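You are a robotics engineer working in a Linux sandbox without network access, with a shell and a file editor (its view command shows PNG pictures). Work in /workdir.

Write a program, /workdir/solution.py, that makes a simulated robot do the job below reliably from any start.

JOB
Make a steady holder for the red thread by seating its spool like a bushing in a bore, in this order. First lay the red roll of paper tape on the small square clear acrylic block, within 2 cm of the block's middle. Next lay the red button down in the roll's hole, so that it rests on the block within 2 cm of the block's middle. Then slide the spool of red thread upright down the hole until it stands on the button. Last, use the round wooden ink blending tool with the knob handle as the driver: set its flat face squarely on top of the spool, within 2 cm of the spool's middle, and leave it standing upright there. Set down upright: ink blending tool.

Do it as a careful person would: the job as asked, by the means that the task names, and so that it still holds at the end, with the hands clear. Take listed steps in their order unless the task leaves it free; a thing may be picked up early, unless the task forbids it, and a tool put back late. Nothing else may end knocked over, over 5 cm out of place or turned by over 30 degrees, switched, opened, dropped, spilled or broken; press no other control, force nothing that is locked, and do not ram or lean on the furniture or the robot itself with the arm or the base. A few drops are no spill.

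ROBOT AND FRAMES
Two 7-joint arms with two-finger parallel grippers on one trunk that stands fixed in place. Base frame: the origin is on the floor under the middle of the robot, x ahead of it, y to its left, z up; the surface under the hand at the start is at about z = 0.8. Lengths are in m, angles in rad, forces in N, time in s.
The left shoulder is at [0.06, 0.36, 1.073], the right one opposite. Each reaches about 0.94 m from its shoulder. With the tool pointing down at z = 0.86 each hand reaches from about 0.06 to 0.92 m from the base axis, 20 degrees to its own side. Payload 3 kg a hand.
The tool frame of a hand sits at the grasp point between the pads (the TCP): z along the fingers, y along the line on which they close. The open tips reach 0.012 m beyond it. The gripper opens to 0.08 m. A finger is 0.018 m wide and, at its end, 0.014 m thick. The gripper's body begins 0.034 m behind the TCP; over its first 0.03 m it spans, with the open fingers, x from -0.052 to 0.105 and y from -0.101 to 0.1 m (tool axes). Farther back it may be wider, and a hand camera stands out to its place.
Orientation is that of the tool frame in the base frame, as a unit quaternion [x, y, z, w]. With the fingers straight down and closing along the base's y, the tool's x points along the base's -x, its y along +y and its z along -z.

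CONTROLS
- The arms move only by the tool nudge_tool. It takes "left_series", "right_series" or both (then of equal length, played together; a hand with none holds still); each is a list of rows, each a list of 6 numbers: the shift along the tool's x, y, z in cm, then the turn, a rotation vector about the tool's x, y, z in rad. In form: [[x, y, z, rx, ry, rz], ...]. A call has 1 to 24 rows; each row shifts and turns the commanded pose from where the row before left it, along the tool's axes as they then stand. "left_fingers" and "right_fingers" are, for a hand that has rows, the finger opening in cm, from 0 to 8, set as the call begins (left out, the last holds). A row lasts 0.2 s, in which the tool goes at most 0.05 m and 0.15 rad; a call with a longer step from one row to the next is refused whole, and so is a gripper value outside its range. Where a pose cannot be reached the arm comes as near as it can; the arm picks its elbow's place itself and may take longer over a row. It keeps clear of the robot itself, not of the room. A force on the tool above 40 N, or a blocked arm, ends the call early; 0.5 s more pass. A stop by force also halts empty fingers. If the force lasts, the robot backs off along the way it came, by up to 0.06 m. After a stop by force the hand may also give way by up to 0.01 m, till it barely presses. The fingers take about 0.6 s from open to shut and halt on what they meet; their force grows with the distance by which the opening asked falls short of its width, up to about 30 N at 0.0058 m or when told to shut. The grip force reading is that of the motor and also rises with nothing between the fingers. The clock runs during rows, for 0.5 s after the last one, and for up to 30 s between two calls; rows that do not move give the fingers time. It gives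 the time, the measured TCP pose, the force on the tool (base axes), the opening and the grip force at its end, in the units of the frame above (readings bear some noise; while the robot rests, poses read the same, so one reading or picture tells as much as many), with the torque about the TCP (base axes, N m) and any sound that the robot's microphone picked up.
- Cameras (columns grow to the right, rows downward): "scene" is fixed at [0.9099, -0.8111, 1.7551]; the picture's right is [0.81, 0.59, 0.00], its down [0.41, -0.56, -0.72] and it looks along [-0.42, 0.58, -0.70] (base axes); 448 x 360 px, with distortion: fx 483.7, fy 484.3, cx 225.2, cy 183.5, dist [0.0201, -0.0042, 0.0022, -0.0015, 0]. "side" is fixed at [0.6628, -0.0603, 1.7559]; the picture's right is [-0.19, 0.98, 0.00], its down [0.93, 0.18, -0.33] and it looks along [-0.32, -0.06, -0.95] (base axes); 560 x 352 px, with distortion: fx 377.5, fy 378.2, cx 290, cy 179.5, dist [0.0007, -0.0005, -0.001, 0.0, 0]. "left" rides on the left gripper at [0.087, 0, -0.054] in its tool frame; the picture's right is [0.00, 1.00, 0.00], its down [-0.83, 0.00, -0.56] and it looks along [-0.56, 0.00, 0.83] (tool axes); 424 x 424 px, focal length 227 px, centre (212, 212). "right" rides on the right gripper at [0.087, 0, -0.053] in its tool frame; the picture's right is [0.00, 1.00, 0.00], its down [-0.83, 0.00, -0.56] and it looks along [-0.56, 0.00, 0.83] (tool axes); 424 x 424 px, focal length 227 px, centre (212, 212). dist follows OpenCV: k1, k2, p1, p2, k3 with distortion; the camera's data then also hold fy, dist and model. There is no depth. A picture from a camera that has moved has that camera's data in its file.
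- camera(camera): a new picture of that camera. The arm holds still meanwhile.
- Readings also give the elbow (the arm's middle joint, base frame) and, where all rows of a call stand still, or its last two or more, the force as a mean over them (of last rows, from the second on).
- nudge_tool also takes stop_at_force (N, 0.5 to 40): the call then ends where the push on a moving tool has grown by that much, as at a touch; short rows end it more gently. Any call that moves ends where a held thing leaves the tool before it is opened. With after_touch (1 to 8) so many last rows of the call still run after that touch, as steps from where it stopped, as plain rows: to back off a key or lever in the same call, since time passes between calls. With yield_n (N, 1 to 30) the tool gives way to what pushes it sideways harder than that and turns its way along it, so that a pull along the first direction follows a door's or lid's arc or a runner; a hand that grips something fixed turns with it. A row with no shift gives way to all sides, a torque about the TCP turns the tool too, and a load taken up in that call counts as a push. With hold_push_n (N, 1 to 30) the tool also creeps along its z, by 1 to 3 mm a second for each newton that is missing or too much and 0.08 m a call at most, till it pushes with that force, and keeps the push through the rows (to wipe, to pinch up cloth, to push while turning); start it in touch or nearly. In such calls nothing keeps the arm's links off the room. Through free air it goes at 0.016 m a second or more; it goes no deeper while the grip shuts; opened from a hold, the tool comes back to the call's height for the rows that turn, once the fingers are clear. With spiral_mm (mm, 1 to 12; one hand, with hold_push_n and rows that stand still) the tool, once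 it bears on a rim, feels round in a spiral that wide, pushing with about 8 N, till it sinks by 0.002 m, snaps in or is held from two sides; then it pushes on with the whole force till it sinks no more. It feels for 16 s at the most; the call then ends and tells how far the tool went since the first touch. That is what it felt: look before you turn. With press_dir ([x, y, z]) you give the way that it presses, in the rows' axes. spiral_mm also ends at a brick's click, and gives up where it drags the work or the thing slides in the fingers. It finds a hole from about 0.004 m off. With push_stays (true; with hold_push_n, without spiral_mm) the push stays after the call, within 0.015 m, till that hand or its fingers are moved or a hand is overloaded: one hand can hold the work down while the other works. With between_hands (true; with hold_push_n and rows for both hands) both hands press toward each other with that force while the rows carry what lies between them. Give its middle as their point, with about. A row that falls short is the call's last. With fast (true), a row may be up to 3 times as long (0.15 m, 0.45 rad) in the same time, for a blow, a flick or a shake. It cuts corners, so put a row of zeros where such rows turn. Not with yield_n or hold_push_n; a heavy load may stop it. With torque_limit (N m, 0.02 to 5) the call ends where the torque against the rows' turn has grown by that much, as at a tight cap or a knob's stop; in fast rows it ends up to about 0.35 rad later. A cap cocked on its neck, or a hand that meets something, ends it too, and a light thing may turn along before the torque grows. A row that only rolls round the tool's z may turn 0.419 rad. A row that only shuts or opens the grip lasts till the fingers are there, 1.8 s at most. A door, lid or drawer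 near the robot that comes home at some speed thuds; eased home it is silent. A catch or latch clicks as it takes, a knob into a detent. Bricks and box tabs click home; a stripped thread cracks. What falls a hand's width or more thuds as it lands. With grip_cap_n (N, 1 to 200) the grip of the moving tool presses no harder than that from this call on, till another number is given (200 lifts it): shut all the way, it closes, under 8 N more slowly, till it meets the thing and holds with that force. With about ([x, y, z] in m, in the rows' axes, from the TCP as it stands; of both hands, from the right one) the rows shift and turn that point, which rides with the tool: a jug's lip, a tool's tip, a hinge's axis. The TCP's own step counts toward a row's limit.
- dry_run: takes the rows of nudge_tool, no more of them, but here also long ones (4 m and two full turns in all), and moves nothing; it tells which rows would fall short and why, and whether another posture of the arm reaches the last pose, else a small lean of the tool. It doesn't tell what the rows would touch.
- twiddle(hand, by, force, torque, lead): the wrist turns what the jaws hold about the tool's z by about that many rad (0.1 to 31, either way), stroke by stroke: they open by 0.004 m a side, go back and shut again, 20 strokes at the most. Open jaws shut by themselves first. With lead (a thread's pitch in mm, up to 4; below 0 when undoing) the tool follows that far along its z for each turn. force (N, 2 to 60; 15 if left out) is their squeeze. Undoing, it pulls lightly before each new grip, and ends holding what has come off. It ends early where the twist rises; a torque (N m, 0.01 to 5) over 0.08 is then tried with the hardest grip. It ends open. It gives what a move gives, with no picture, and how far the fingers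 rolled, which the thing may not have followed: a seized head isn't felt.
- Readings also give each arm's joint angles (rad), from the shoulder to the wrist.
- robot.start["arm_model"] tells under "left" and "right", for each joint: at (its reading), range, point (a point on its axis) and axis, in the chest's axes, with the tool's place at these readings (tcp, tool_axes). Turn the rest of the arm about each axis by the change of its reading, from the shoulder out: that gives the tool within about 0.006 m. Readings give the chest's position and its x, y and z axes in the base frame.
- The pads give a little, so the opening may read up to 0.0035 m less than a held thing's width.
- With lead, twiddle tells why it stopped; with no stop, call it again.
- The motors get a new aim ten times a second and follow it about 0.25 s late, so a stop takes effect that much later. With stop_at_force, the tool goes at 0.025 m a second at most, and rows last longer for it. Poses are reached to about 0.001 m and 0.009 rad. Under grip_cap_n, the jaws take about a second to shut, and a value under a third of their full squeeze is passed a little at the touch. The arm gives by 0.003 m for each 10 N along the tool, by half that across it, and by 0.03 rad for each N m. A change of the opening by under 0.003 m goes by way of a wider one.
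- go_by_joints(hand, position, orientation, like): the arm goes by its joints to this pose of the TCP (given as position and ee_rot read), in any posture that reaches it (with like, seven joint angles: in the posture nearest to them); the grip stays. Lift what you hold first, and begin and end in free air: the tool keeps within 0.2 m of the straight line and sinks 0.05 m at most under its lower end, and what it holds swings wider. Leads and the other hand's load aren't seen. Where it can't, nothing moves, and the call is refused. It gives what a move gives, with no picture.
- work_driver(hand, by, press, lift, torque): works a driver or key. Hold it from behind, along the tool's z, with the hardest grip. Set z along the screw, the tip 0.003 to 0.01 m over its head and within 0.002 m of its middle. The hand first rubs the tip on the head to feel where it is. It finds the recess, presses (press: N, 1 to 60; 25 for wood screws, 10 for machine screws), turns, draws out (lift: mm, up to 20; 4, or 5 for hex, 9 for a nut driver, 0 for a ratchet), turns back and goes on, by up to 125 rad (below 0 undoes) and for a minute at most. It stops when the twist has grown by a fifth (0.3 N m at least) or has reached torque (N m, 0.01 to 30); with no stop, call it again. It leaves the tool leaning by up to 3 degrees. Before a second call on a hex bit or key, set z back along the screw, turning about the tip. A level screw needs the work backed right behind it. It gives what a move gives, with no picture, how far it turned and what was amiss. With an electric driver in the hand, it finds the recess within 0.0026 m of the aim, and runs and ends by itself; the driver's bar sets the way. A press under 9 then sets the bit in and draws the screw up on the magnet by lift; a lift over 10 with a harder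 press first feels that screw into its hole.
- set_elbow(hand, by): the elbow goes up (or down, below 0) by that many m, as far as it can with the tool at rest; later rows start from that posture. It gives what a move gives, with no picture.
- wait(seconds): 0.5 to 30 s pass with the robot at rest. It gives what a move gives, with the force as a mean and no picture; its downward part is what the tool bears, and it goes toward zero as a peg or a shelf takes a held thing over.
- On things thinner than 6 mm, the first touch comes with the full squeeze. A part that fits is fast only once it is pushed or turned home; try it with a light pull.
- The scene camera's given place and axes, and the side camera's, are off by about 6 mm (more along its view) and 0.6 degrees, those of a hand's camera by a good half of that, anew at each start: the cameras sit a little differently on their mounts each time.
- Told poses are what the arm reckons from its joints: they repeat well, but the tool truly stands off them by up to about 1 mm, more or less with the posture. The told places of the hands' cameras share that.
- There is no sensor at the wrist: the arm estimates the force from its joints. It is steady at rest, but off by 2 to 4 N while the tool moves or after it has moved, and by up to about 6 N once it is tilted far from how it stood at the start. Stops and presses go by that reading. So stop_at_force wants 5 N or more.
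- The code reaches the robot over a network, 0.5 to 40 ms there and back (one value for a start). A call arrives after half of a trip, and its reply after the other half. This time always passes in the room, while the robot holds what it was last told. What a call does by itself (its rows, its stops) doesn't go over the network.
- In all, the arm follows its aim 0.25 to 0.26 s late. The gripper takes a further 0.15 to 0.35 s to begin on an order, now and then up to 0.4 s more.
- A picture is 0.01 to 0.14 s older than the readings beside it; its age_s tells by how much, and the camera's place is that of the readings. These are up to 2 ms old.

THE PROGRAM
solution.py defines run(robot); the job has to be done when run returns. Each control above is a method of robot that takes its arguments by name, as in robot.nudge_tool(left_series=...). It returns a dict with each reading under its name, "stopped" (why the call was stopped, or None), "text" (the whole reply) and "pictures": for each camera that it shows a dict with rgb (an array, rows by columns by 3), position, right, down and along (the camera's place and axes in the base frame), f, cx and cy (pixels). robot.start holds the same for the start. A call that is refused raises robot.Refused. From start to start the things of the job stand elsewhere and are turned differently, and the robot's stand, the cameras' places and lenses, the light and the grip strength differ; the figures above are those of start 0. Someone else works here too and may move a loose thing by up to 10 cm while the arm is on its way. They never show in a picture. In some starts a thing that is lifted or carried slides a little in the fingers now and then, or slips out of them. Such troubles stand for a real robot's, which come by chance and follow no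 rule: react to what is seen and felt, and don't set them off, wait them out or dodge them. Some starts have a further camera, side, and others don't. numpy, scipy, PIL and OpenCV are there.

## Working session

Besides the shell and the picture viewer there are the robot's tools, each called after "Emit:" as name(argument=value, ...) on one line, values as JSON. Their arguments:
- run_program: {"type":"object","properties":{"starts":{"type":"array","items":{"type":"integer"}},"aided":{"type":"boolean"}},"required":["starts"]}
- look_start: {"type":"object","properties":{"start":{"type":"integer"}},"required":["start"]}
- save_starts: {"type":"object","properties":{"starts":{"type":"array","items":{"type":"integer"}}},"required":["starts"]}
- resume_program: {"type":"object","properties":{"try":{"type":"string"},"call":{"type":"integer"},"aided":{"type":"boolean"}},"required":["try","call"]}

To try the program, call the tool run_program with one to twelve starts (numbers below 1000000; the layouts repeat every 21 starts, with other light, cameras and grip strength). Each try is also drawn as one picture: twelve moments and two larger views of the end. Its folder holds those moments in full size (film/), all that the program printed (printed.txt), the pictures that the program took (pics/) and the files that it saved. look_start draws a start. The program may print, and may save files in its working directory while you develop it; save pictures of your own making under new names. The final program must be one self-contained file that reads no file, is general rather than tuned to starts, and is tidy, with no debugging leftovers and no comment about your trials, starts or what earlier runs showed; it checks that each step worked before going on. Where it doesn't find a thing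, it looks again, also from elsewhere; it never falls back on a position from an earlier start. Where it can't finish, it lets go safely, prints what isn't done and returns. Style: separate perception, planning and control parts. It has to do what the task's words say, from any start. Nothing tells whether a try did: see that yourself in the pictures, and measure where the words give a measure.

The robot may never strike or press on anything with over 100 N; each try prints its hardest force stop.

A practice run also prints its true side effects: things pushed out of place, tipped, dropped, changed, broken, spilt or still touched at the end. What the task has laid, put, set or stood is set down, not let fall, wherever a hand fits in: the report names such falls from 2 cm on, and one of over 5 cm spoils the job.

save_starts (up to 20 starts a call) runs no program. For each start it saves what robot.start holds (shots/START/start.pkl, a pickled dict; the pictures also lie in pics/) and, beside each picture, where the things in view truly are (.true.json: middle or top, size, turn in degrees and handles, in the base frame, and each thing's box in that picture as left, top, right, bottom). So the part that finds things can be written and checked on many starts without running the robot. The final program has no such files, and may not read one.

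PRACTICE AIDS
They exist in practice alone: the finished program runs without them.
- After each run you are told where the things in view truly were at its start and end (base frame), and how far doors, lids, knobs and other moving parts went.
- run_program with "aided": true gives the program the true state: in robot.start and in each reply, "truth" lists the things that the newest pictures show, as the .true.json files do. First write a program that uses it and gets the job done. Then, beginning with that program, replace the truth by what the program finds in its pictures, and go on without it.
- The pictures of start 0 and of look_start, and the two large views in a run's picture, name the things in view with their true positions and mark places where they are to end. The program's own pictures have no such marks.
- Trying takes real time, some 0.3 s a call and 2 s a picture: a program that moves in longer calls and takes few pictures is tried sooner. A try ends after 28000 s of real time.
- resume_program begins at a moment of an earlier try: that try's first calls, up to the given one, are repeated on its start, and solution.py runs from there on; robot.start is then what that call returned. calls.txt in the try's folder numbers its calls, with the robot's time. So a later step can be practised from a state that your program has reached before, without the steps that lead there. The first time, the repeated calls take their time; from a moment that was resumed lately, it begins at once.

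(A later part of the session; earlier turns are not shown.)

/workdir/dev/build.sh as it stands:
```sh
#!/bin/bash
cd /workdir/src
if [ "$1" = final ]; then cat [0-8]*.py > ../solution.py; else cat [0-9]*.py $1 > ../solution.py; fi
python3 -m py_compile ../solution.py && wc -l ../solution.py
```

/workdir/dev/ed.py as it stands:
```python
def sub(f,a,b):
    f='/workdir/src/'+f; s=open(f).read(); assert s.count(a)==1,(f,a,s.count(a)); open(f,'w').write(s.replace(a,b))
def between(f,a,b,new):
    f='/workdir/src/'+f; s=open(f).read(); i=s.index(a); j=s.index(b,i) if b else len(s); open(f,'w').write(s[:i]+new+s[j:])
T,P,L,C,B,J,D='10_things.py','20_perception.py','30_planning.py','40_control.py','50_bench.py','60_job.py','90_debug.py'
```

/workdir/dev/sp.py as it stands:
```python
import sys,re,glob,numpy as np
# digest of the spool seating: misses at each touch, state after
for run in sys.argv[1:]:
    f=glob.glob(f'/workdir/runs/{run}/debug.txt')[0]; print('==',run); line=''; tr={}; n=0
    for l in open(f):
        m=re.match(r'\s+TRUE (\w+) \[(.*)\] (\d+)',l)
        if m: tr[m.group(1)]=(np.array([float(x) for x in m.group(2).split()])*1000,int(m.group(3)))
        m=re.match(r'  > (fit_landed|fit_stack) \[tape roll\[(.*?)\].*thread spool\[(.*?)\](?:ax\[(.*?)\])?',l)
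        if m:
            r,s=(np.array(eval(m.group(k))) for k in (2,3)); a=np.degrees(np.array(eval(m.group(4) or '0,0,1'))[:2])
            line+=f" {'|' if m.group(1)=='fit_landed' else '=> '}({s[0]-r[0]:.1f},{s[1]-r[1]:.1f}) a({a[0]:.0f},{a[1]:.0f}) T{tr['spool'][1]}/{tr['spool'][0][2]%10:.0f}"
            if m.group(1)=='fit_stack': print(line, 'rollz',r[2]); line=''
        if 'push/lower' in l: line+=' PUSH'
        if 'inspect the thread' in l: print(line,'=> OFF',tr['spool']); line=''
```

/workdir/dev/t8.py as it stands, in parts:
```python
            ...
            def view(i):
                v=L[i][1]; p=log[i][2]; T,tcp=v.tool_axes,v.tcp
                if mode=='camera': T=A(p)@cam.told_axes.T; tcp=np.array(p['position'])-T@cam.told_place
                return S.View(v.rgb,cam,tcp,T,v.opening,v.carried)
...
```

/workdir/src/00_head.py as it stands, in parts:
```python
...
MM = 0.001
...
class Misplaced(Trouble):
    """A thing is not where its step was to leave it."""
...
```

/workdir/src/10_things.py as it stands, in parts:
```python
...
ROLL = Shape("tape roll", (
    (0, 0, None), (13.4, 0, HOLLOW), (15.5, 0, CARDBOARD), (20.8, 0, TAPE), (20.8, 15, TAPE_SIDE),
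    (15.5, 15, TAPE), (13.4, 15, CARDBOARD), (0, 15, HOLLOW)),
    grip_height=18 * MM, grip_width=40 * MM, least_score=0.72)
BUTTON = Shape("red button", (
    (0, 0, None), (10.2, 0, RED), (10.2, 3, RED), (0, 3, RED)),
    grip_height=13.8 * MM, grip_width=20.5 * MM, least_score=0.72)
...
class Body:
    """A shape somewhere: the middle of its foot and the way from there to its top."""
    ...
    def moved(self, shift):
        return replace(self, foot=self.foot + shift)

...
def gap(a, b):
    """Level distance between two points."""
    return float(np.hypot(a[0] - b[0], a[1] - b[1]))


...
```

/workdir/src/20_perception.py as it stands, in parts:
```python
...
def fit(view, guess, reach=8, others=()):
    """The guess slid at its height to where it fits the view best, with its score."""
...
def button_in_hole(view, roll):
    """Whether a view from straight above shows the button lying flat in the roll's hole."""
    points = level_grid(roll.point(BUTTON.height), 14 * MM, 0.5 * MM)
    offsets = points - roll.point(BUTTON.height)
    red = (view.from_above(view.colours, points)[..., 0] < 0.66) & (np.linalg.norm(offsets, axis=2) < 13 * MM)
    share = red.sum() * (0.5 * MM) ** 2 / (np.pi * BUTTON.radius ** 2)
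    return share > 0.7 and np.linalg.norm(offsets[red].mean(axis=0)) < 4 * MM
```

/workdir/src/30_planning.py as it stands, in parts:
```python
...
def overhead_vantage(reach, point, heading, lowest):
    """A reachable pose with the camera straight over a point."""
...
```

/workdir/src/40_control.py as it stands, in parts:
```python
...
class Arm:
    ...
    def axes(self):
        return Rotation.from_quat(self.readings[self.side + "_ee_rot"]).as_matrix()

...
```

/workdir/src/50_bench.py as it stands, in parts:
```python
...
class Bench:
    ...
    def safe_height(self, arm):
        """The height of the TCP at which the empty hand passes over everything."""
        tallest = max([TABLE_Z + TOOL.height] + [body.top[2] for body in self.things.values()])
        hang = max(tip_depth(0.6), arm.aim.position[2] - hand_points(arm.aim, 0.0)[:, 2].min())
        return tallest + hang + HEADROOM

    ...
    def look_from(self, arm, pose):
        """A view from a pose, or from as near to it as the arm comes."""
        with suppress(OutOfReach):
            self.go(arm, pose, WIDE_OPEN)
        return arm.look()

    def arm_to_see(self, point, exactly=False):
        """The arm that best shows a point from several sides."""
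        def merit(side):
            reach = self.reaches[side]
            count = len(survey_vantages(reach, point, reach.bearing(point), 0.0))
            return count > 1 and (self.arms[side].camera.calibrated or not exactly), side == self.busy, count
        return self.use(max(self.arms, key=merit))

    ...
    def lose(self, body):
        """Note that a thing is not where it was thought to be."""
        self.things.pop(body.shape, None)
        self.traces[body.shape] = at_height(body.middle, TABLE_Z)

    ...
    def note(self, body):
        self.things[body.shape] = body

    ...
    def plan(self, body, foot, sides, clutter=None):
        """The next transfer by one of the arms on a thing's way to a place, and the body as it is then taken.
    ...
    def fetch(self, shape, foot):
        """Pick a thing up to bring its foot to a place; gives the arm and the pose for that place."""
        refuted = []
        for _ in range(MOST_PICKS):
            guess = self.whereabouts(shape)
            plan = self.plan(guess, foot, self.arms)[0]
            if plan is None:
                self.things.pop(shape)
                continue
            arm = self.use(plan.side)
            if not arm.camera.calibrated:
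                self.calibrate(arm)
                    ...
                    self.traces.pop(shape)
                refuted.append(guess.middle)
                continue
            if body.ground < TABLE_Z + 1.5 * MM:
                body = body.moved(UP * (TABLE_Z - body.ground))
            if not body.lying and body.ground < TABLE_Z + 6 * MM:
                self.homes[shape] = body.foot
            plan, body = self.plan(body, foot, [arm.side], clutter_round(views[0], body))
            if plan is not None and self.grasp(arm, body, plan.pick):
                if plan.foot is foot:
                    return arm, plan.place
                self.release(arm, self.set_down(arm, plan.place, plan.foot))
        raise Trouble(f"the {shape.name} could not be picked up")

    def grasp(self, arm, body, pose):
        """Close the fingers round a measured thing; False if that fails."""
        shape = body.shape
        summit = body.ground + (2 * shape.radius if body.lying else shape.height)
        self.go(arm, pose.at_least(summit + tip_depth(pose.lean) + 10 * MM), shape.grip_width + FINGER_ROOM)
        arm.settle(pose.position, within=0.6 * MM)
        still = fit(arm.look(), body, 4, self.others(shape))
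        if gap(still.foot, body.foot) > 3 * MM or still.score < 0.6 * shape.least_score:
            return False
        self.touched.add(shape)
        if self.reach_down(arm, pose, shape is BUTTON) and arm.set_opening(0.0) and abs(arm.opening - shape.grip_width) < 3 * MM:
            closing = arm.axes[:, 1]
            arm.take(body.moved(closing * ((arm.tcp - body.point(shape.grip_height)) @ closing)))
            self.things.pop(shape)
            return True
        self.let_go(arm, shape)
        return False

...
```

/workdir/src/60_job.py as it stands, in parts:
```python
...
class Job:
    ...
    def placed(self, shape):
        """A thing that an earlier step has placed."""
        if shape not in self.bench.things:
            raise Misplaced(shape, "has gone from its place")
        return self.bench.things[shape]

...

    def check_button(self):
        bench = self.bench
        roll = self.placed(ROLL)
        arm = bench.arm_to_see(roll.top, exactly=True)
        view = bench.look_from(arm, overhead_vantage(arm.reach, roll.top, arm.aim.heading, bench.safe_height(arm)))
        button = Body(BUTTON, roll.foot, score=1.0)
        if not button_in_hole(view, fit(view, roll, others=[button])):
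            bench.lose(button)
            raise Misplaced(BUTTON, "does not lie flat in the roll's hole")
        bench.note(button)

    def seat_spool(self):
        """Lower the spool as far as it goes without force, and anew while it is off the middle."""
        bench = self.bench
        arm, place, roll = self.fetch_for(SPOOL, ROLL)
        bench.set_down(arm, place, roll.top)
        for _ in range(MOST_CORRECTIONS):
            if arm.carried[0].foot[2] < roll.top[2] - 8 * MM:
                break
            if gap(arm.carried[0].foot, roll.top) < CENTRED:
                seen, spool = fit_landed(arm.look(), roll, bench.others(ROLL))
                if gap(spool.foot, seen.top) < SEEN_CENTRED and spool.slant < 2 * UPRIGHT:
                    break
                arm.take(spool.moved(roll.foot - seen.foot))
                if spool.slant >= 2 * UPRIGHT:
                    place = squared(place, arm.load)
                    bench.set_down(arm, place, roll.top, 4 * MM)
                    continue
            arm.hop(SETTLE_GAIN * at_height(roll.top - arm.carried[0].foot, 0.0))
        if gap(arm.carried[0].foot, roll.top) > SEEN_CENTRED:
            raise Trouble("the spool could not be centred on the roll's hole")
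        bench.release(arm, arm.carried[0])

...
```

View /workdir/dev/a.png

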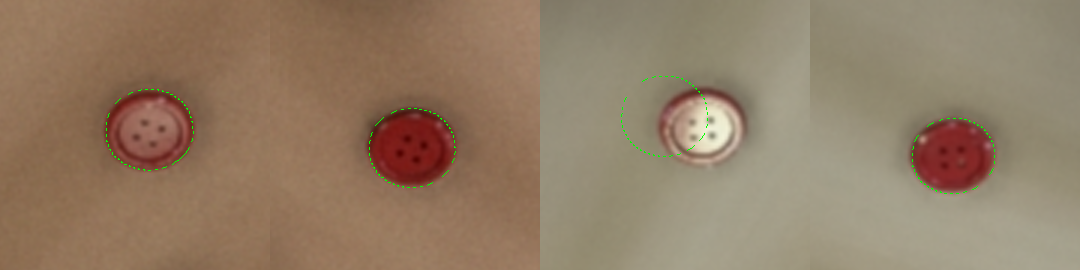

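```bash
cd /workdir/dev; python3 - <<'E'
from ed import *
between(J,"    def check_button(self):","    def seat_spool(",'''    def check_button(self):
        """The button is glossy, so a highlight may hide its colour in any one view."""
        bench = self.bench
        roll = self.placed(ROLL)
        arm = bench.arm_to_see(roll.top, exactly=True)
        pose = overhead_vantage(arm.reach, roll.top, arm.aim.heading, bench.safe_height(arm))
        views = (bench.look_from(arm, pose.moved(aside * pose.axes[:, 1])) for aside in (0.0, 25 * MM, -25 * MM))
        button = Body(BUTTON, roll.foot, score=1.0)
        if not any(button_in_hole(view, fit(view, roll, others=[button])) for view in views):
            bench.lose(button)
            raise Misplaced(BUTTON, "does not lie flat in the roll's hole")
        bench.note(button)

''')
sub(B,'''        if gap(still.foot, body.foot) > 3 * MM or still.score < 0.6 * shape.least_score:
            return False
''','''        if watchful and (gap(still.foot, body.foot) > 3 * MM or still.score < 0.6 * shape.least_score):
            return False
''')
sub(B,'''    def grasp(self, arm, body, pose):
        """Close the fingers round a measured thing; False if that fails."""''','''    def grasp(self, arm, body, pose, watchful):
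        """Close the fingers round a measured thing; False if that fails or, if watchful, it seems to have gone."""''')
sub(B,'''            if plan is not None and self.grasp(arm, body, plan.pick):
''','''            seen_here_twice = any(gap(body.foot, foot_) < 2 * MM for foot_ in measured)
            measured.append(body.foot)
            if plan is not None and self.grasp(arm, body, plan.pick, watchful=not seen_here_twice):
''')
sub(B,"        refuted = []\n","        measured, refuted = [], []  # places where it was seen from close by, and where it was not\n")
E
sed -n '/def fetch(self/,/def reach_down/p' ../src/50_bench.py; ./build.sh
```

```text
    def fetch(self, shape, foot):
        """Pick a thing up to bring its foot to a place; gives the arm and the pose for that place."""
        measured, refuted = [], []  # places where it was seen from close by, and where it was not
        for _ in range(MOST_PICKS):
            guess = self.whereabouts(shape)
            plan = self.plan(guess, foot, self.arms)[0]
            if plan is None:
                self.things.pop(shape)
                continue
            arm = self.use(plan.side)
            if not arm.camera.calibrated:
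                self.calibrate(arm)
                continue
            body, views = self.measure(arm, guess, plan.pick.heading)
            if body is None:
                self.lose(guess)
                if any(gap(guess.middle, point) < 20 * MM for point in refuted):
                    self.traces.pop(shape)
                refuted.append(guess.middle)
                continue
            if body.ground < TABLE_Z + 1.5 * MM:
                body = body.moved(UP * (TABLE_Z - body.ground))
            if not body.lying and body.ground < TABLE_Z + 6 * MM:
                self.homes[shape] = body.foot
            plan, body = self.plan(body, foot, [arm.side], clutter_round(views[0], body))
            seen_here_twice = any(gap(body.foot, foot_) < 2 * MM for foot_ in measured)
            measured.append(body.foot)
            if plan is not None and self.grasp(arm, body, plan.pick, watchful=not seen_here_twice):
                if plan.foot is foot:
                    return arm, plan.place
                self.release(arm, self.set_down(arm, plan.place, plan.foot))
        raise Trouble(f"the {shape.name} could not be picked up")

    def grasp(self, arm, body, pose, watchful):
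        """Close the fingers round a measured thing; False if that fails or, if watchful, it seems to have gone."""
        shape = body.shape
        summit = body.ground + (2 * shape.radius if body.lying else shape.height)
        self.go(arm, pose.at_least(summit + tip_depth(pose.lean) + 10 * MM), shape.grip_width + FINGER_ROOM)
        arm.settle(pose.position, within=0.6 * MM)
        still = fit(arm.look(), body, 4, self.others(shape))
        if watchful and (gap(still.foot, body.foot) > 3 * MM or still.score < 0.6 * shape.least_score):
            return False
        self.touched.add(shape)
        if self.reach_down(arm, pose, shape is BUTTON) and arm.set_opening(0.0) and abs(arm.opening - shape.grip_width) < 3 * MM:
            closing = arm.axes[:, 1]
            arm.take(body.moved(closing * ((arm.tcp - body.point(shape.grip_height)) @ closing)))
            self.things.pop(shape)
            return True
        self.let_go(arm, shape)
        return False

    def reach_down(self, arm, pose, to_ground):
1723 ../solution.py
```

Emit:
run_program(starts=[2,3,15,16,17,19,20], aided=true)

```text
start 2: the program ran to its end; ended at 407 s after 206 calls; force stops 0; side effects: none; picture: runs/040_start2/film.png
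truly, at the start (base frame, m): red paper tape roll middle [0.4, -0.046, 0.807], turned 141.0 degrees; small acrylic block middle [0.712, -0.108, 0.809], turned -75.0 degrees; button middle [0.516, -0.231, 0.802], turned 168.0 degrees; thread spool middle [0.578, 0.019, 0.821], turned -139.0 degrees; ink blending tool middle [0.464, 0.059, 0.832], turned -160.0 degrees; button middle [0.555, -0.3, 0.802], turned -90.0 degrees; large acrylic block middle [0.655, 0.175, 0.806], turned -82.0 degrees; teal sparkle pen middle [0.627, -0.465, 0.806], turned 92.0 degrees; fine-tip glue bottle middle [0.555, -0.5, 0.812], turned -90.0 degrees; glue nozzle middle [0.595, -0.5, 0.812], turned -90.0 degrees; white background card middle [0.67, 0.3, 0.8], turned -94.0 degrees; silver sparkle pen middle [0.664, -0.468, 0.806], turned 95.0 degrees; cream note card middle [0.755, 0.175, 0.8], turned -87.0 degrees; gold sparkle pen middle [0.701, -0.472, 0.806], turned 98.0 degrees; teal pen cap middle [0.629, -0.52, 0.806], turned 92.0 degrees; wax picker middle [0.735, -0.447, 0.804], turned -3.0 degrees
truly, at the end (base frame, m): red paper tape roll middle [0.714, -0.11, 0.822], turned 172.0 degrees; small acrylic block middle [0.713, -0.108, 0.809], turned -75.0 degrees; button middle [0.714, -0.11, 0.816], turned -122.0 degrees; thread spool middle [0.714, -0.11, 0.85], turned -96.0 degrees; ink blending tool middle [0.715, -0.111, 0.904], turned -95.0 degrees; fine-tip glue bottle middle [0.555, -0.5, 0.812], turned -90.0 degrees; glue nozzle middle [0.595, -0.5, 0.812], turned -90.0 degrees; art brush middle [0.615, 0.52, 0.805], turned -88.0 degrees; teal pen cap middle [0.629, -0.52, 0.806], turned 92.0 degrees; medium snowflake die middle [0.645, -0.625, 0.8], turned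 -90.0 degrees
truly, parts that move: star punch button slides from 0 (shut) to 8 (open) mm: -0 at the start, -0 to -0 on the way, -0 at the end; die press crank turns from 0 (shut) to 1440 (open) degrees: 0 at the start, 0 to 0 on the way, 0 at the end
Trouble: the tape roll slipped out of the fingers
Trouble: the red button slipped out of the fingers
Not done: the spool does not stand on the button: its flange sticks in the roll's hole about 12 mm above it and was not forced
cpu 45

start 3: the program ran to its end; ended at 328 s after 157 calls; force stops 0; side effects: none; picture: runs/040_start3/film.png
truly, at the start (base frame, m): red paper tape roll middle [0.476, -0.167, 0.807], turned -82.0 degrees; small acrylic block middle [0.712, -0.008, 0.809], turned -75.0 degrees; button middle [0.416, -0.197, 0.802], turned 38.0 degrees; thread spool middle [0.588, 0.353, 0.821], turned -23.0 degrees; ink blending tool middle [0.462, 0.05, 0.832], turned -61.0 degrees; button middle [0.555, -0.2, 0.802], turned -90.0 degrees; medium silver snowflake middle [0.727, 0.003, 0.804], turned -88.0 degrees; large silver snowflake middle [0.784, -0.034, 0.804], turned -33.0 degrees; white card panel middle [0.768, -0.005, 0.804], turned -129.0 degrees; grid paper pad middle [0.774, -0.011, 0.802], turned -90.0 degrees; small silver snowflake middle [0.769, 0.033, 0.804], turned -67.0 degrees; aqua snowflake middle [0.882, -0.178, 0.817], turned -77.0 degrees; large acrylic block middle [0.655, 0.275, 0.806], turned -82.0 degrees; scratched cutting plate middle [0.901, -0.157, 0.814], turned -96.0 degrees; white background card middle [0.67, 0.4, 0.8], turned -94.0 degrees; silver sparkle pen middle [0.664, -0.368, 0.806], turned 95.0 degrees
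truly, at the end (base frame, m): red paper tape roll middle [0.713, -0.01, 0.822], turned -150.0 degrees; small acrylic block middle [0.712, -0.008, 0.809], turned -75.0 degrees; button middle [0.713, -0.01, 0.816], turned -24.0 degrees; thread spool middle [0.713, -0.01, 0.85], turned -144.0 degrees; ink blending tool middle [0.713, -0.011, 0.904], turned 142.0 degrees; fine-tip glue bottle middle [0.555, -0.4, 0.812], turned -90.0 degrees; gold glitter card middle [0.645, -0.63, 0.8], turned -86.0 degrees
truly, parts that move: star punch button slides from 0 (shut) to 8 (open) mm: -0 at the start, -0 to -0 on the way, -0 at the end
Trouble: the blending tool slipped out of the fingers
Not done: the spool does not stand on the button: its flange sticks in the roll's hole about 13 mm above it and was not forced
cpu 77

start 15: the program ran to its end; ended at 288 s after 154 calls; force stops 0; side effects: none; picture: runs/040_start15/film.png
truly, at the start (base frame, m): red paper tape roll middle [0.454, 0.029, 0.807], turned -105.0 degrees; small acrylic block middle [0.612, -0.058, 0.809], turned -75.0 degrees; button middle [0.36, -0.348, 0.802], turned 28.0 degrees; thread spool middle [0.493, -0.03, 0.821], turned 8.0 degrees; ink blending tool middle [0.381, -0.029, 0.832], turned 6.0 degrees; button middle [0.455, -0.25, 0.802], turned -90.0 degrees; teal sparkle pen middle [0.527, -0.415, 0.806], turned 92.0 degrees; silver sparkle pen middle [0.564, -0.418, 0.806], turned 95.0 degrees; large acrylic block middle [0.555, 0.225, 0.806], turned -82.0 degrees; cream note card middle [0.655, 0.225, 0.8], turned -87.0 degrees; glue nozzle middle [0.495, -0.45, 0.812], turned -90.0 degrees; fine-tip glue bottle middle [0.455, -0.45, 0.812], turned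 -90.0 degrees; small silver snowflake middle [0.669, -0.017, 0.804], turned -67.0 degrees; gold sparkle pen middle [0.601, -0.422, 0.806], turned 98.0 degrees; medium silver snowflake middle [0.627, -0.048, 0.804], turned -88.0 degrees; blue ink pad lid middle [0.755, 0.225, 0.812], turned -95.0 degrees
truly, at the end (base frame, m): red paper tape roll middle [0.616, -0.059, 0.822], turned -131.0 degrees; small acrylic block middle [0.613, -0.058, 0.809], turned -75.0 degrees; thread spool middle [0.615, -0.059, 0.85], turned 13.0 degrees; ink blending tool middle [0.615, -0.061, 0.904], turned -71.0 degrees; art brush middle [0.515, 0.57, 0.805], turned -88.0 degrees; fine-tip glue bottle middle [0.455, -0.45, 0.812], turned -90.0 degrees; die press crank middle [0.647, -0.695, 0.926], turned to 0.0 degrees (shut 0.0, open 1440.0); glue nozzle middle [0.495, -0.45, 0.812], turned -90.0 degrees; medium snowflake die middle [0.545, -0.575, 0.8], turned -90.0 degrees; gold glitter card middle [0.545, -0.68, 0.8], turned -86.0 degrees; teal pen cap middle [0.529, -0.47, 0.806], turned 92.0 degrees; red square card middle [0.545, -0.785, 0.8], turned -93.0 degrees; powdered gift tag middle [0.6, 0.65, 0.8], turned -96.0 degrees; silver pen cap middle [0.569, -0.474, 0.806], turned 95.0 degrees; teal sparkle pen middle [0.527, -0.415, 0.806], turned 92.0 degrees; gold pen cap middle [0.608, -0.477, 0.806], turned 98.0 degrees
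truly, parts that move: third advent drawer slides from 0 (shut) to 92 (open) mm: 0 at the start, 0 to 0 on the way, 0 at the end; second advent drawer slides from 0 (shut) to 92 (open) mm: 0 at the start, 0 to 0 on the way, 0 at the end; die press crank turns from 0 (shut) to 1440 (open) degrees: 0 at the start, 0 to 0 on the way, 0 at the end; star punch button slides from 0 (shut) to 8 (open) mm: -0 at the start, -0 to -0 on the way, -0 at the end
Not done: the spool does not stand on the button: its flange sticks in the roll's hole about 13 mm above it and was not forced
cpu 28

start 16: the program ran to its end; ended at 353 s after 184 calls; force stops 0; side effects: none; picture: runs/040_start16/film.png
truly, at the start (base frame, m): red paper tape roll middle [0.505, -0.232, 0.807], turned -39.0 degrees; small acrylic block middle [0.712, -0.008, 0.809], turned -75.0 degrees; button middle [0.53, -0.014, 0.802], turned -26.0 degrees; thread spool middle [0.598, 0.409, 0.821], turned -162.0 degrees; ink blending tool middle [0.483, 0.14, 0.832], turned -137.0 degrees; button middle [0.555, -0.2, 0.802], turned -90.0 degrees; medium silver snowflake middle [0.727, 0.002, 0.804], turned -88.0 degrees; teal sparkle pen middle [0.627, -0.365, 0.806], turned 92.0 degrees; white card panel middle [0.768, -0.005, 0.804], turned -129.0 degrees; large silver snowflake middle [0.784, -0.034, 0.804], turned -33.0 degrees; grid paper pad middle [0.774, -0.011, 0.802], turned -90.0 degrees; silver sparkle pen middle [0.664, -0.368, 0.806], turned 95.0 degrees; small silver snowflake middle [0.769, 0.033, 0.804], turned -67.0 degrees; large acrylic block middle [0.655, 0.275, 0.806], turned -82.0 degrees; fine-tip glue bottle middle [0.555, -0.4, 0.812], turned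 -90.0 degrees; glue nozzle middle [0.595, -0.4, 0.812], turned -90.0 degrees
truly, at the end (base frame, m): red paper tape roll middle [0.716, -0.011, 0.822], turned -105.0 degrees; small acrylic block middle [0.712, -0.008, 0.809], turned -75.0 degrees; button middle [0.715, -0.011, 0.816], turned -171.0 degrees; thread spool middle [0.716, -0.011, 0.85], turned 69.0 degrees; ink blending tool middle [0.716, -0.011, 0.904], turned 131.0 degrees; art brush middle [0.615, 0.62, 0.805], turned -88.0 degrees; fine-tip glue bottle middle [0.555, -0.4, 0.812], turned -90.0 degrees; gold glitter card middle [0.645, -0.63, 0.8], turned -86.0 degrees
truly, parts that move: star punch button slides from 0 (shut) to 8 (open) mm: -0 at the start, -0 to -0 on the way, -0 at the end
Trouble: the red button slipped out of the fingers
Not done: the spool does not stand on the button: its flange sticks in the roll's hole about 12 mm above it and was not forced
cpu 38

start 17: the program ran to its end; ended at 353 s after 183 calls; force stops 0; side effects: none; picture: runs/040_start17/film.png
truly, at the start (base frame, m): red paper tape roll middle [0.462, -0.198, 0.807], turned 77.0 degrees; small acrylic block middle [0.612, -0.058, 0.809], turned -75.0 degrees; button middle [0.282, -0.089, 0.802], turned 174.0 degrees; thread spool middle [0.353, 0.146, 0.821], turned 20.0 degrees; ink blending tool middle [0.426, 0.223, 0.832], turned 118.0 degrees; large acrylic block middle [0.555, 0.225, 0.806], turned -82.0 degrees; white background card middle [0.57, 0.35, 0.8], turned -94.0 degrees; cream note card middle [0.655, 0.225, 0.8], turned -87.0 degrees; button middle [0.455, -0.25, 0.802], turned -90.0 degrees; medium silver snowflake middle [0.627, -0.048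, 0.804], turned -88.0 degrees; large silver snowflake middle [0.684, -0.084, 0.804], turned -33.0 degrees; white card panel middle [0.668, -0.055, 0.804], turned -129.0 degrees; grid paper pad middle [0.674, -0.061, 0.802], turned -90.0 degrees; noel stamp middle [0.735, 0.32, 0.813], turned -100.0 degrees; small silver snowflake middle [0.669, -0.017, 0.804], turned -67.0 degrees; blue ink pad lid middle [0.755, 0.225, 0.812], turned -95.0 degrees
truly, at the end (base frame, m): red paper tape roll middle [0.614, -0.06, 0.822], turned 22.0 degrees; small acrylic block middle [0.613, -0.059, 0.809], turned -75.0 degrees; button middle [0.614, -0.06, 0.816], turned 77.0 degrees; thread spool middle [0.614, -0.06, 0.85], turned -118.0 degrees; ink blending tool middle [0.614, -0.06, 0.904], turned 11.0 degrees; art brush middle [0.515, 0.57, 0.805], turned -88.0 degrees; fine-tip glue bottle middle [0.455, -0.45, 0.812], turned -90.0 degrees; die press crank middle [0.647, -0.695, 0.926], turned to 0.0 degrees (shut 0.0, open 1440.0); glue nozzle middle [0.495, -0.45, 0.812], turned -90.0 degrees; medium snowflake die middle [0.545, -0.575, 0.8], turned -90.0 degrees; gold glitter card middle [0.545, -0.68, 0.8], turned -86.0 degrees; teal pen cap middle [0.529, -0.47, 0.806], turned 92.0 degrees; red square card middle [0.545, -0.785, 0.8], turned -93.0 degrees; silver pen cap middle [0.569, -0.474, 0.806], turned 95.0 degrees; teal sparkle pen middle [0.527, -0.415, 0.806], turned 92.0 degrees; gold pen cap middle [0.608, -0.477, 0.806], turned 98.0 degrees
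truly, parts that move: third advent drawer slides from 0 (shut) to 92 (open) mm: 0 at the start, 0 to 0 on the way, 0 at the end; second advent drawer slides from 0 (shut) to 92 (open) mm: 0 at the start, 0 to 0 on the way, 0 at the end; star punch button slides from 0 (shut) to 8 (open) mm: -0 at the start, -0 to -0 on the way, -0 at the end; die press crank turns from 0 (shut) to 1440 (open) degrees: 0 at the start, 0 to 0 on the way, 0 at the end
Trouble: the red button slipped out of the fingers
Trouble: the red button slipped out of the fingers
Not done: the spool does not stand on the button: its flange sticks in the roll's hole about 12 mm above it and was not forced
cpu 33

start 19: the program ran to its end; ended at 550 s after 251 calls; force stops 0; side effects: none; picture: runs/040_start19/film.png
truly, at the start (base frame, m): red paper tape roll middle [0.397, -0.197, 0.807], turned -78.0 degrees; small acrylic block middle [0.662, -0.058, 0.809], turned -75.0 degrees; button middle [0.515, -0.376, 0.802], turned -1.0 degrees; thread spool middle [0.545, 0.051, 0.821], turned -8.0 degrees; ink blending tool middle [0.333, -0.061, 0.832], turned 94.0 degrees; glue nozzle middle [0.545, -0.45, 0.812], turned -90.0 degrees; fine-tip glue bottle middle [0.505, -0.45, 0.812], turned -90.0 degrees; teal sparkle pen middle [0.577, -0.414, 0.806], turned 92.0 degrees; silver sparkle pen middle [0.614, -0.418, 0.806], turned 95.0 degrees; teal pen cap middle [0.579, -0.47, 0.806], turned 92.0 degrees; gold sparkle pen middle [0.651, -0.422, 0.806], turned 98.0 degrees; silver pen cap middle [0.619, -0.474, 0.806], turned 95.0 degrees; gold pen cap middle [0.658, -0.477, 0.806], turned 98.0 degrees; wax picker middle [0.685, -0.397, 0.804], turned -3.0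 degrees; button middle [0.505, -0.25, 0.802], turned -90.0 degrees; medium snowflake die middle [0.595, -0.575, 0.8], turned -90.0 degrees
truly, at the end (base frame, m): red paper tape roll middle [0.664, -0.059, 0.822], turned -144.0 degrees; small acrylic block middle [0.662, -0.058, 0.809], turned -75.0 degrees; button middle [0.664, -0.059, 0.816], turned 120.0 degrees; thread spool middle [0.664, -0.059, 0.85], turned 104.0 degrees; ink blending tool middle [0.661, -0.06, 0.904], turned -133.0 degrees; fine-tip glue bottle middle [0.505, -0.45, 0.812], turned -90.0 degrees; art brush middle [0.565, 0.57, 0.805], turned -88.0 degrees; glue nozzle middle [0.545, -0.45, 0.812], turned -90.0 degrees; medium snowflake die middle [0.595, -0.575, 0.8], turned -90.0 degrees; gold glitter card middle [0.595, -0.68, 0.8], turned -86.0 degrees; die press crank middle [0.697, -0.695, 0.926], turned to 0.0 degrees (shut 0.0, open 1440.0); teal pen cap middle [0.579, -0.47, 0.806], turned 92.0 degrees; red square card middle [0.595, -0.785, 0.8], turned -93.0 degrees
truly, parts that move: star punch button slides from 0 (shut) to 8 (open) mm: -0 at the start, -0 to -0 on the way, -0 at the end; die press crank turns from 0 (shut) to 1440 (open) degrees: 0 at the start, 0 to 0 on the way, 0 at the end
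Trouble: the red button slipped out of the fingers
Trouble: the thread spool slipped out of the fingers
Trouble: the blending tool slipped out of the fingers
Not done: the spool does not stand on the button: its flange sticks in the roll's hole about 12 mm above it and was not forced
cpu 110

start 20: the program ran to its end; ended at 320 s after 164 calls; force stops 0; side effects: none; picture: runs/040_start20/film.png
truly, at the start (base frame, m): red paper tape roll middle [0.523, 0.022, 0.807], turned 57.0 degrees; small acrylic block middle [0.662, -0.058, 0.809], turned -75.0 degrees; button middle [0.334, -0.269, 0.802], turned -61.0 degrees; thread spool middle [0.466, 0.257, 0.821], turned -55.0 degrees; ink blending tool middle [0.375, 0.042, 0.832], turned 149.0 degrees; large acrylic block middle [0.605, 0.225, 0.806], turned -82.0 degrees; white background card middle [0.62, 0.35, 0.8], turned -94.0 degrees; cream note card middle [0.705, 0.225, 0.8], turned -87.0 degrees; button middle [0.505, -0.25, 0.802], turned -90.0 degrees; noel stamp middle [0.785, 0.32, 0.813], turned -100.0 degrees; blue ink pad lid middle [0.805, 0.225, 0.812], turned -95.0 degrees; blue ink pad middle [0.805, 0.225, 0.807], turned -95.0 degrees; art brush middle [0.565, 0.57, 0.805], turned -88.0 degrees; teal sparkle pen middle [0.577, -0.415, 0.806], turned 92.0 degrees; medium silver snowflake middle [0.677, -0.048, 0.804], turned -88.0 degrees; silver sparkle pen middle [0.614, -0.418, 0.806], turned 95.0 degrees
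truly, at the end (base frame, m): red paper tape roll middle [0.663, -0.06, 0.822], turned -47.0 degrees; small acrylic block middle [0.663, -0.058, 0.809], turned -75.0 degrees; button middle [0.664, -0.061, 0.816], turned -116.0 degrees; thread spool middle [0.663, -0.06, 0.85], turned -166.0 degrees; ink blending tool middle [0.664, -0.06, 0.904], turned 69.0 degrees; fine-tip glue bottle middle [0.505, -0.45, 0.812], turned -90.0 degrees; art brush middle [0.565, 0.57, 0.805], turned -88.0 degrees; glue nozzle middle [0.545, -0.45, 0.812], turned -90.0 degrees; medium snowflake die middle [0.595, -0.575, 0.8], turned -90.0 degrees; gold glitter card middle [0.595, -0.68, 0.8], turned -86.0 degrees; die press crank middle [0.697, -0.695, 0.926], turned to 0.0 degrees (shut 0.0, open 1440.0); teal pen cap middle [0.579, -0.47, 0.806], turned 92.0 degrees; red square card middle [0.595, -0.785, 0.8], turned -93.0 degrees; silver pen cap middle [0.619, -0.474, 0.806], turned 95.0 degrees
truly, parts that move: die press crank turns from 0 (shut) to 1440 (open) degrees: 0 at the start, 0 to 0 on the way, 0 at the end
Not done: the spool does not stand on the button: its flange sticks in the roll's hole about 13 mm above it and was not forced
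cpu 34
```

```bash
cd /workdir; python3 dev/sp.py 040_start2 040_start3 040_start15 040_start16 040_start17 040_start19 040_start20; for s in 2 3 15 16 17 19 20; do echo $s $(grep -c "seat_spool/lower" runs/040_start$s/debug.txt) $(grep "TRUE tool" runs/040_start$s/debug.txt | tail -1); done; n=$(grep -n "^Trouble: the thread" runs/040_start19/debug.txt | head -1 | cut -d: -f1); sed -n "$((n-8)),\$p" runs/040_start19/debug.txt | grep -v " rows \| pic \|leads_in\|None $\|whereabouts" | cut -c1-190 | head -80
```

```text
== 040_start2
 |(-0.2,0.1) a(-1,0) T0/0 => (-0.5,-0.1) a(1,-0) T0/0 rollz 813.2
== 040_start3
 |(-0.3,-0.3) a(-0,-0) T0/0 => (-0.3,-0.6) a(0,1) T1/0 rollz 813.5
== 040_start15
 |(-0.4,-0.9) a(0,0) T0/0 |(0.1,-0.3) a(0,0) T0/1 => (0.0,0.1) a(-1,-2) T3/0 rollz 813.9
== 040_start16
 |(0.0,-0.1) a(-0,-1) T0/0 => (0.0,-0.4) a(-0,1) T0/0 rollz 813.5
== 040_start17
 |(-1.1,-0.2) a(-1,-0) T0/1 |(-0.2,-0.4) a(-1,0) T0/0 => (0.0,-0.8) a(-0,1) T0/0 rollz 813.9
== 040_start19
 |(0.3,0.1) a(-0,0) T0/1 => (0.4,0.3) a(-2,-1) T1/0 rollz 813.4
== 040_start20
 |(-0.1,0.0) a(-0,-1) T1/0 => (-0.7,-0.2) a(1,0) T1/0 rollz 813.8
2 1 TRUE tool [ 0.715 -0.111 0.904] 3
3 0 TRUE tool [ 0.713 -0.011 0.904] 1
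15 6 TRUE tool [ 0.615 -0.061 0.904] 4
16 0 TRUE tool [ 0.716 -0.011 0.904] 0
17 4 TRUE tool [ 0.614 -0.06 0.904] 0
19 0 TRUE tool [ 0.661 -0.06 0.904] 2
20 1 TRUE tool [ 0.664 -0.06 0.904] 0
  > reach_down True 
  > grasp True 
  > fetch [right, pose[663.9, -58.8, 869.4]h2.03l0.00] 
  !! fetch_for the thread spool slipped out of the fingers
  !! seat_spool the thread spool slipped out of the fingers
  !! go_on the thread spool slipped out of the fingers
Trouble: the thread spool slipped out of the fingers
      TRUE spool [0.579 0.034 0.825] 0
  > rank [thread spool[580.7, 35.3, 800.0]s0.85, thread spool[636.1, -21.2, 829.0]s0.65, thread spool[971.5, 84.8, 842.8]ax[0.0, 1.0, 0.0]s0.62, thread spool[613.0, -61.9, 842.8]ax[0.98, 0.1
  > plan_transfer right pose[580.7, 35.3, 841.0]h0.65l0.00 pose[663.9, -58.8, 869.4]h2.03l0.00 
  > triangulate thread spool[579.4, 34.1, 803.5]s0.97 
  > measure [thread spool[579.4, 34.1, 803.5]s0.97, [view, view]] 
  > plan_transfer right pose[579.4, 34.1, 844.5]h0.65l0.00 pose[663.9, -58.8, 869.4]h2.03l0.00 
  > reach_down True 
  > grasp True 
  > fetch [right, pose[663.9, -58.8, 869.4]h2.03l0.00] 
      TRUE spool [ 0.637 -0.004  0.852] 0
  HAND thread spool true-believed (tool mm) [ 0.3 -0.2 -0.2] tilt 0
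  > fetch_for [right, pose[663.9, -58.8, 869.4]h2.03l0.00, tape roll[663.9, -58.6, 813.4]s0.95] 
  > set_down thread spool[664.3, -58.5, 828.4]s1.00 
      TRUE spool [ 0.664 -0.059  0.851] 0
  HAND thread spool true-believed (tool mm) [ 0.3  0.6 -0.4] tilt 0
  > fit_landed [tape roll[664.3, -59.0, 813.4]s0.95, thread spool[664.6, -58.9, 828.7]ax[-0.005, 0.004, 1.0]s0.97] 
      TRUE spool [ 0.664 -0.059  0.85 ] 1
  > triangulate thread spool[664.1, -58.6, 828.0]s0.99 
  > measure [thread spool[664.1, -58.6, 828.0]s0.99, [view, view]] 
  > inspect [thread spool[664.1, -58.6, 828.0]s0.99, [view, view]] 
  > fit_stack [tape roll[664.3, -58.5, 813.4]s0.95, thread spool[664.7, -58.2, 828.4]ax[-0.03, -0.023, 0.999]s0.99] 
  > plan_transfer right pose[331.8, -62.6, 854.0]h0.83l0.00 pose[663.4, -59.1, 925.0]h2.03l0.00 
  > triangulate blending tool[333.0, -61.2, 799.6]s0.89 
  > measure [blending tool[333.0, -61.2, 799.6]s0.89, [view, view]] 
  > plan_transfer right pose[333.0, -61.2, 854.0]h0.83l0.00 pose[663.4, -59.1, 925.0]h2.03l0.00 
  > reach_down True 
  > grasp True 
  > fetch [right, pose[663.4, -59.1, 925.0]h2.03l0.00] 
  !! fetch_for the blending tool slipped out of the fingers
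  !! stand_tool the blending tool slipped out of the fingers
  !! go_on the blending tool slipped out of the fingers
Trouble: the blending tool slipped out of the fingers
      TRUE tool [0.506 0.001 0.813] 98
  > rank [blending tool[538.1, -2.0, 817.7]ax[-0.984, 0.099, -0.149]s0.79, blending tool[572.9, -74.8, 817.7]ax[-0.989, 0.0, -0.149]s0.67, blending tool[573.0, 33.4, 817.7]ax[-0.989, 0.0, -0
  > plan_righting [left pose[484.9, 3.3, 815.7]h-0.10l-0.26 pose[333.0, -61.2, 854.0]h-3.80l1.25, blending tool[538.1, -2.0, 817.7]ax[-0.984, 0.099, -0.149]s0.79] 
  > triangulate blending tool[538.0, -2.5, 817.7]ax[-0.983, 0.088, -0.162]s0.81 
  > measure [blending tool[538.0, -2.5, 817.7]ax[-0.983, 0.088, -0.162]s0.81, [view, view]] 
  > plan_righting [left pose[484.9, 2.2, 815.7]h-0.09l-0.26 pose[333.0, -61.2, 854.0]h-3.80l1.25, blending tool[538.0, -2.5, 818.4]ax[-0.983, 0.088, -0.162]s0.81] 
  > reach_down True 
  > grasp True 
  > set_down blending tool[332.9, -61.5, 800.0]s1.00 
  > plan_transfer left pose[332.9, -61.5, 854.0]h-1.00l0.00 pose[663.4, -59.1, 925.0]h-2.18l0.00 
      TRUE tool [ 0.335 -0.063  0.832] 0
  > triangulate blending tool[335.5, -63.5, 799.7]s0.87 
  > measure [blending tool[335.5, -63.5, 799.7]s0.87, [view, view]] 
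  > plan_transfer left pose[335.5, -63.5, 854.0]h-0.99l0.00 pose[663.4, -59.1, 925.0]h-2.18l0.00 
  > reach_down True 
  > grasp True 
  > fetch [left, pose[663.4, -59.1, 925.0]h-2.18l0.00] 
      TRUE tool [ 0.627 -0.111  0.862] 3
  HAND blending tool true-believed (tool mm) [-2.4 -0.8  0.4] tilt 3
  > fetch_for [left, pose[663.4, -59.1, 925.0]h-2.18l0.00, thread spool[664.8, -57.8, 828.4]ax[-0.03, -0.023, 0.999]s0.96] 
  > set_down blending tool[664.2, -59.8, 871.0]s1.00 
      TRUE spool [ 0.664 -0.059  0.85 ] 3
      TRUE tool [ 0.661 -0.06   0.904] 2
  > triangulate blending tool[661.6, -59.8, 872.6]s0.97 
  > measure [blending tool[661.6, -59.8, 872.6]s0.97, [view, view]] 
  > inspect [blending tool[661.6, -59.8, 872.6]s0.97, [view, view]] 
Not done: the spool does not stand on the button: its flange sticks in the roll's hole about 12 mm above it and was not forced
cpu 110
```

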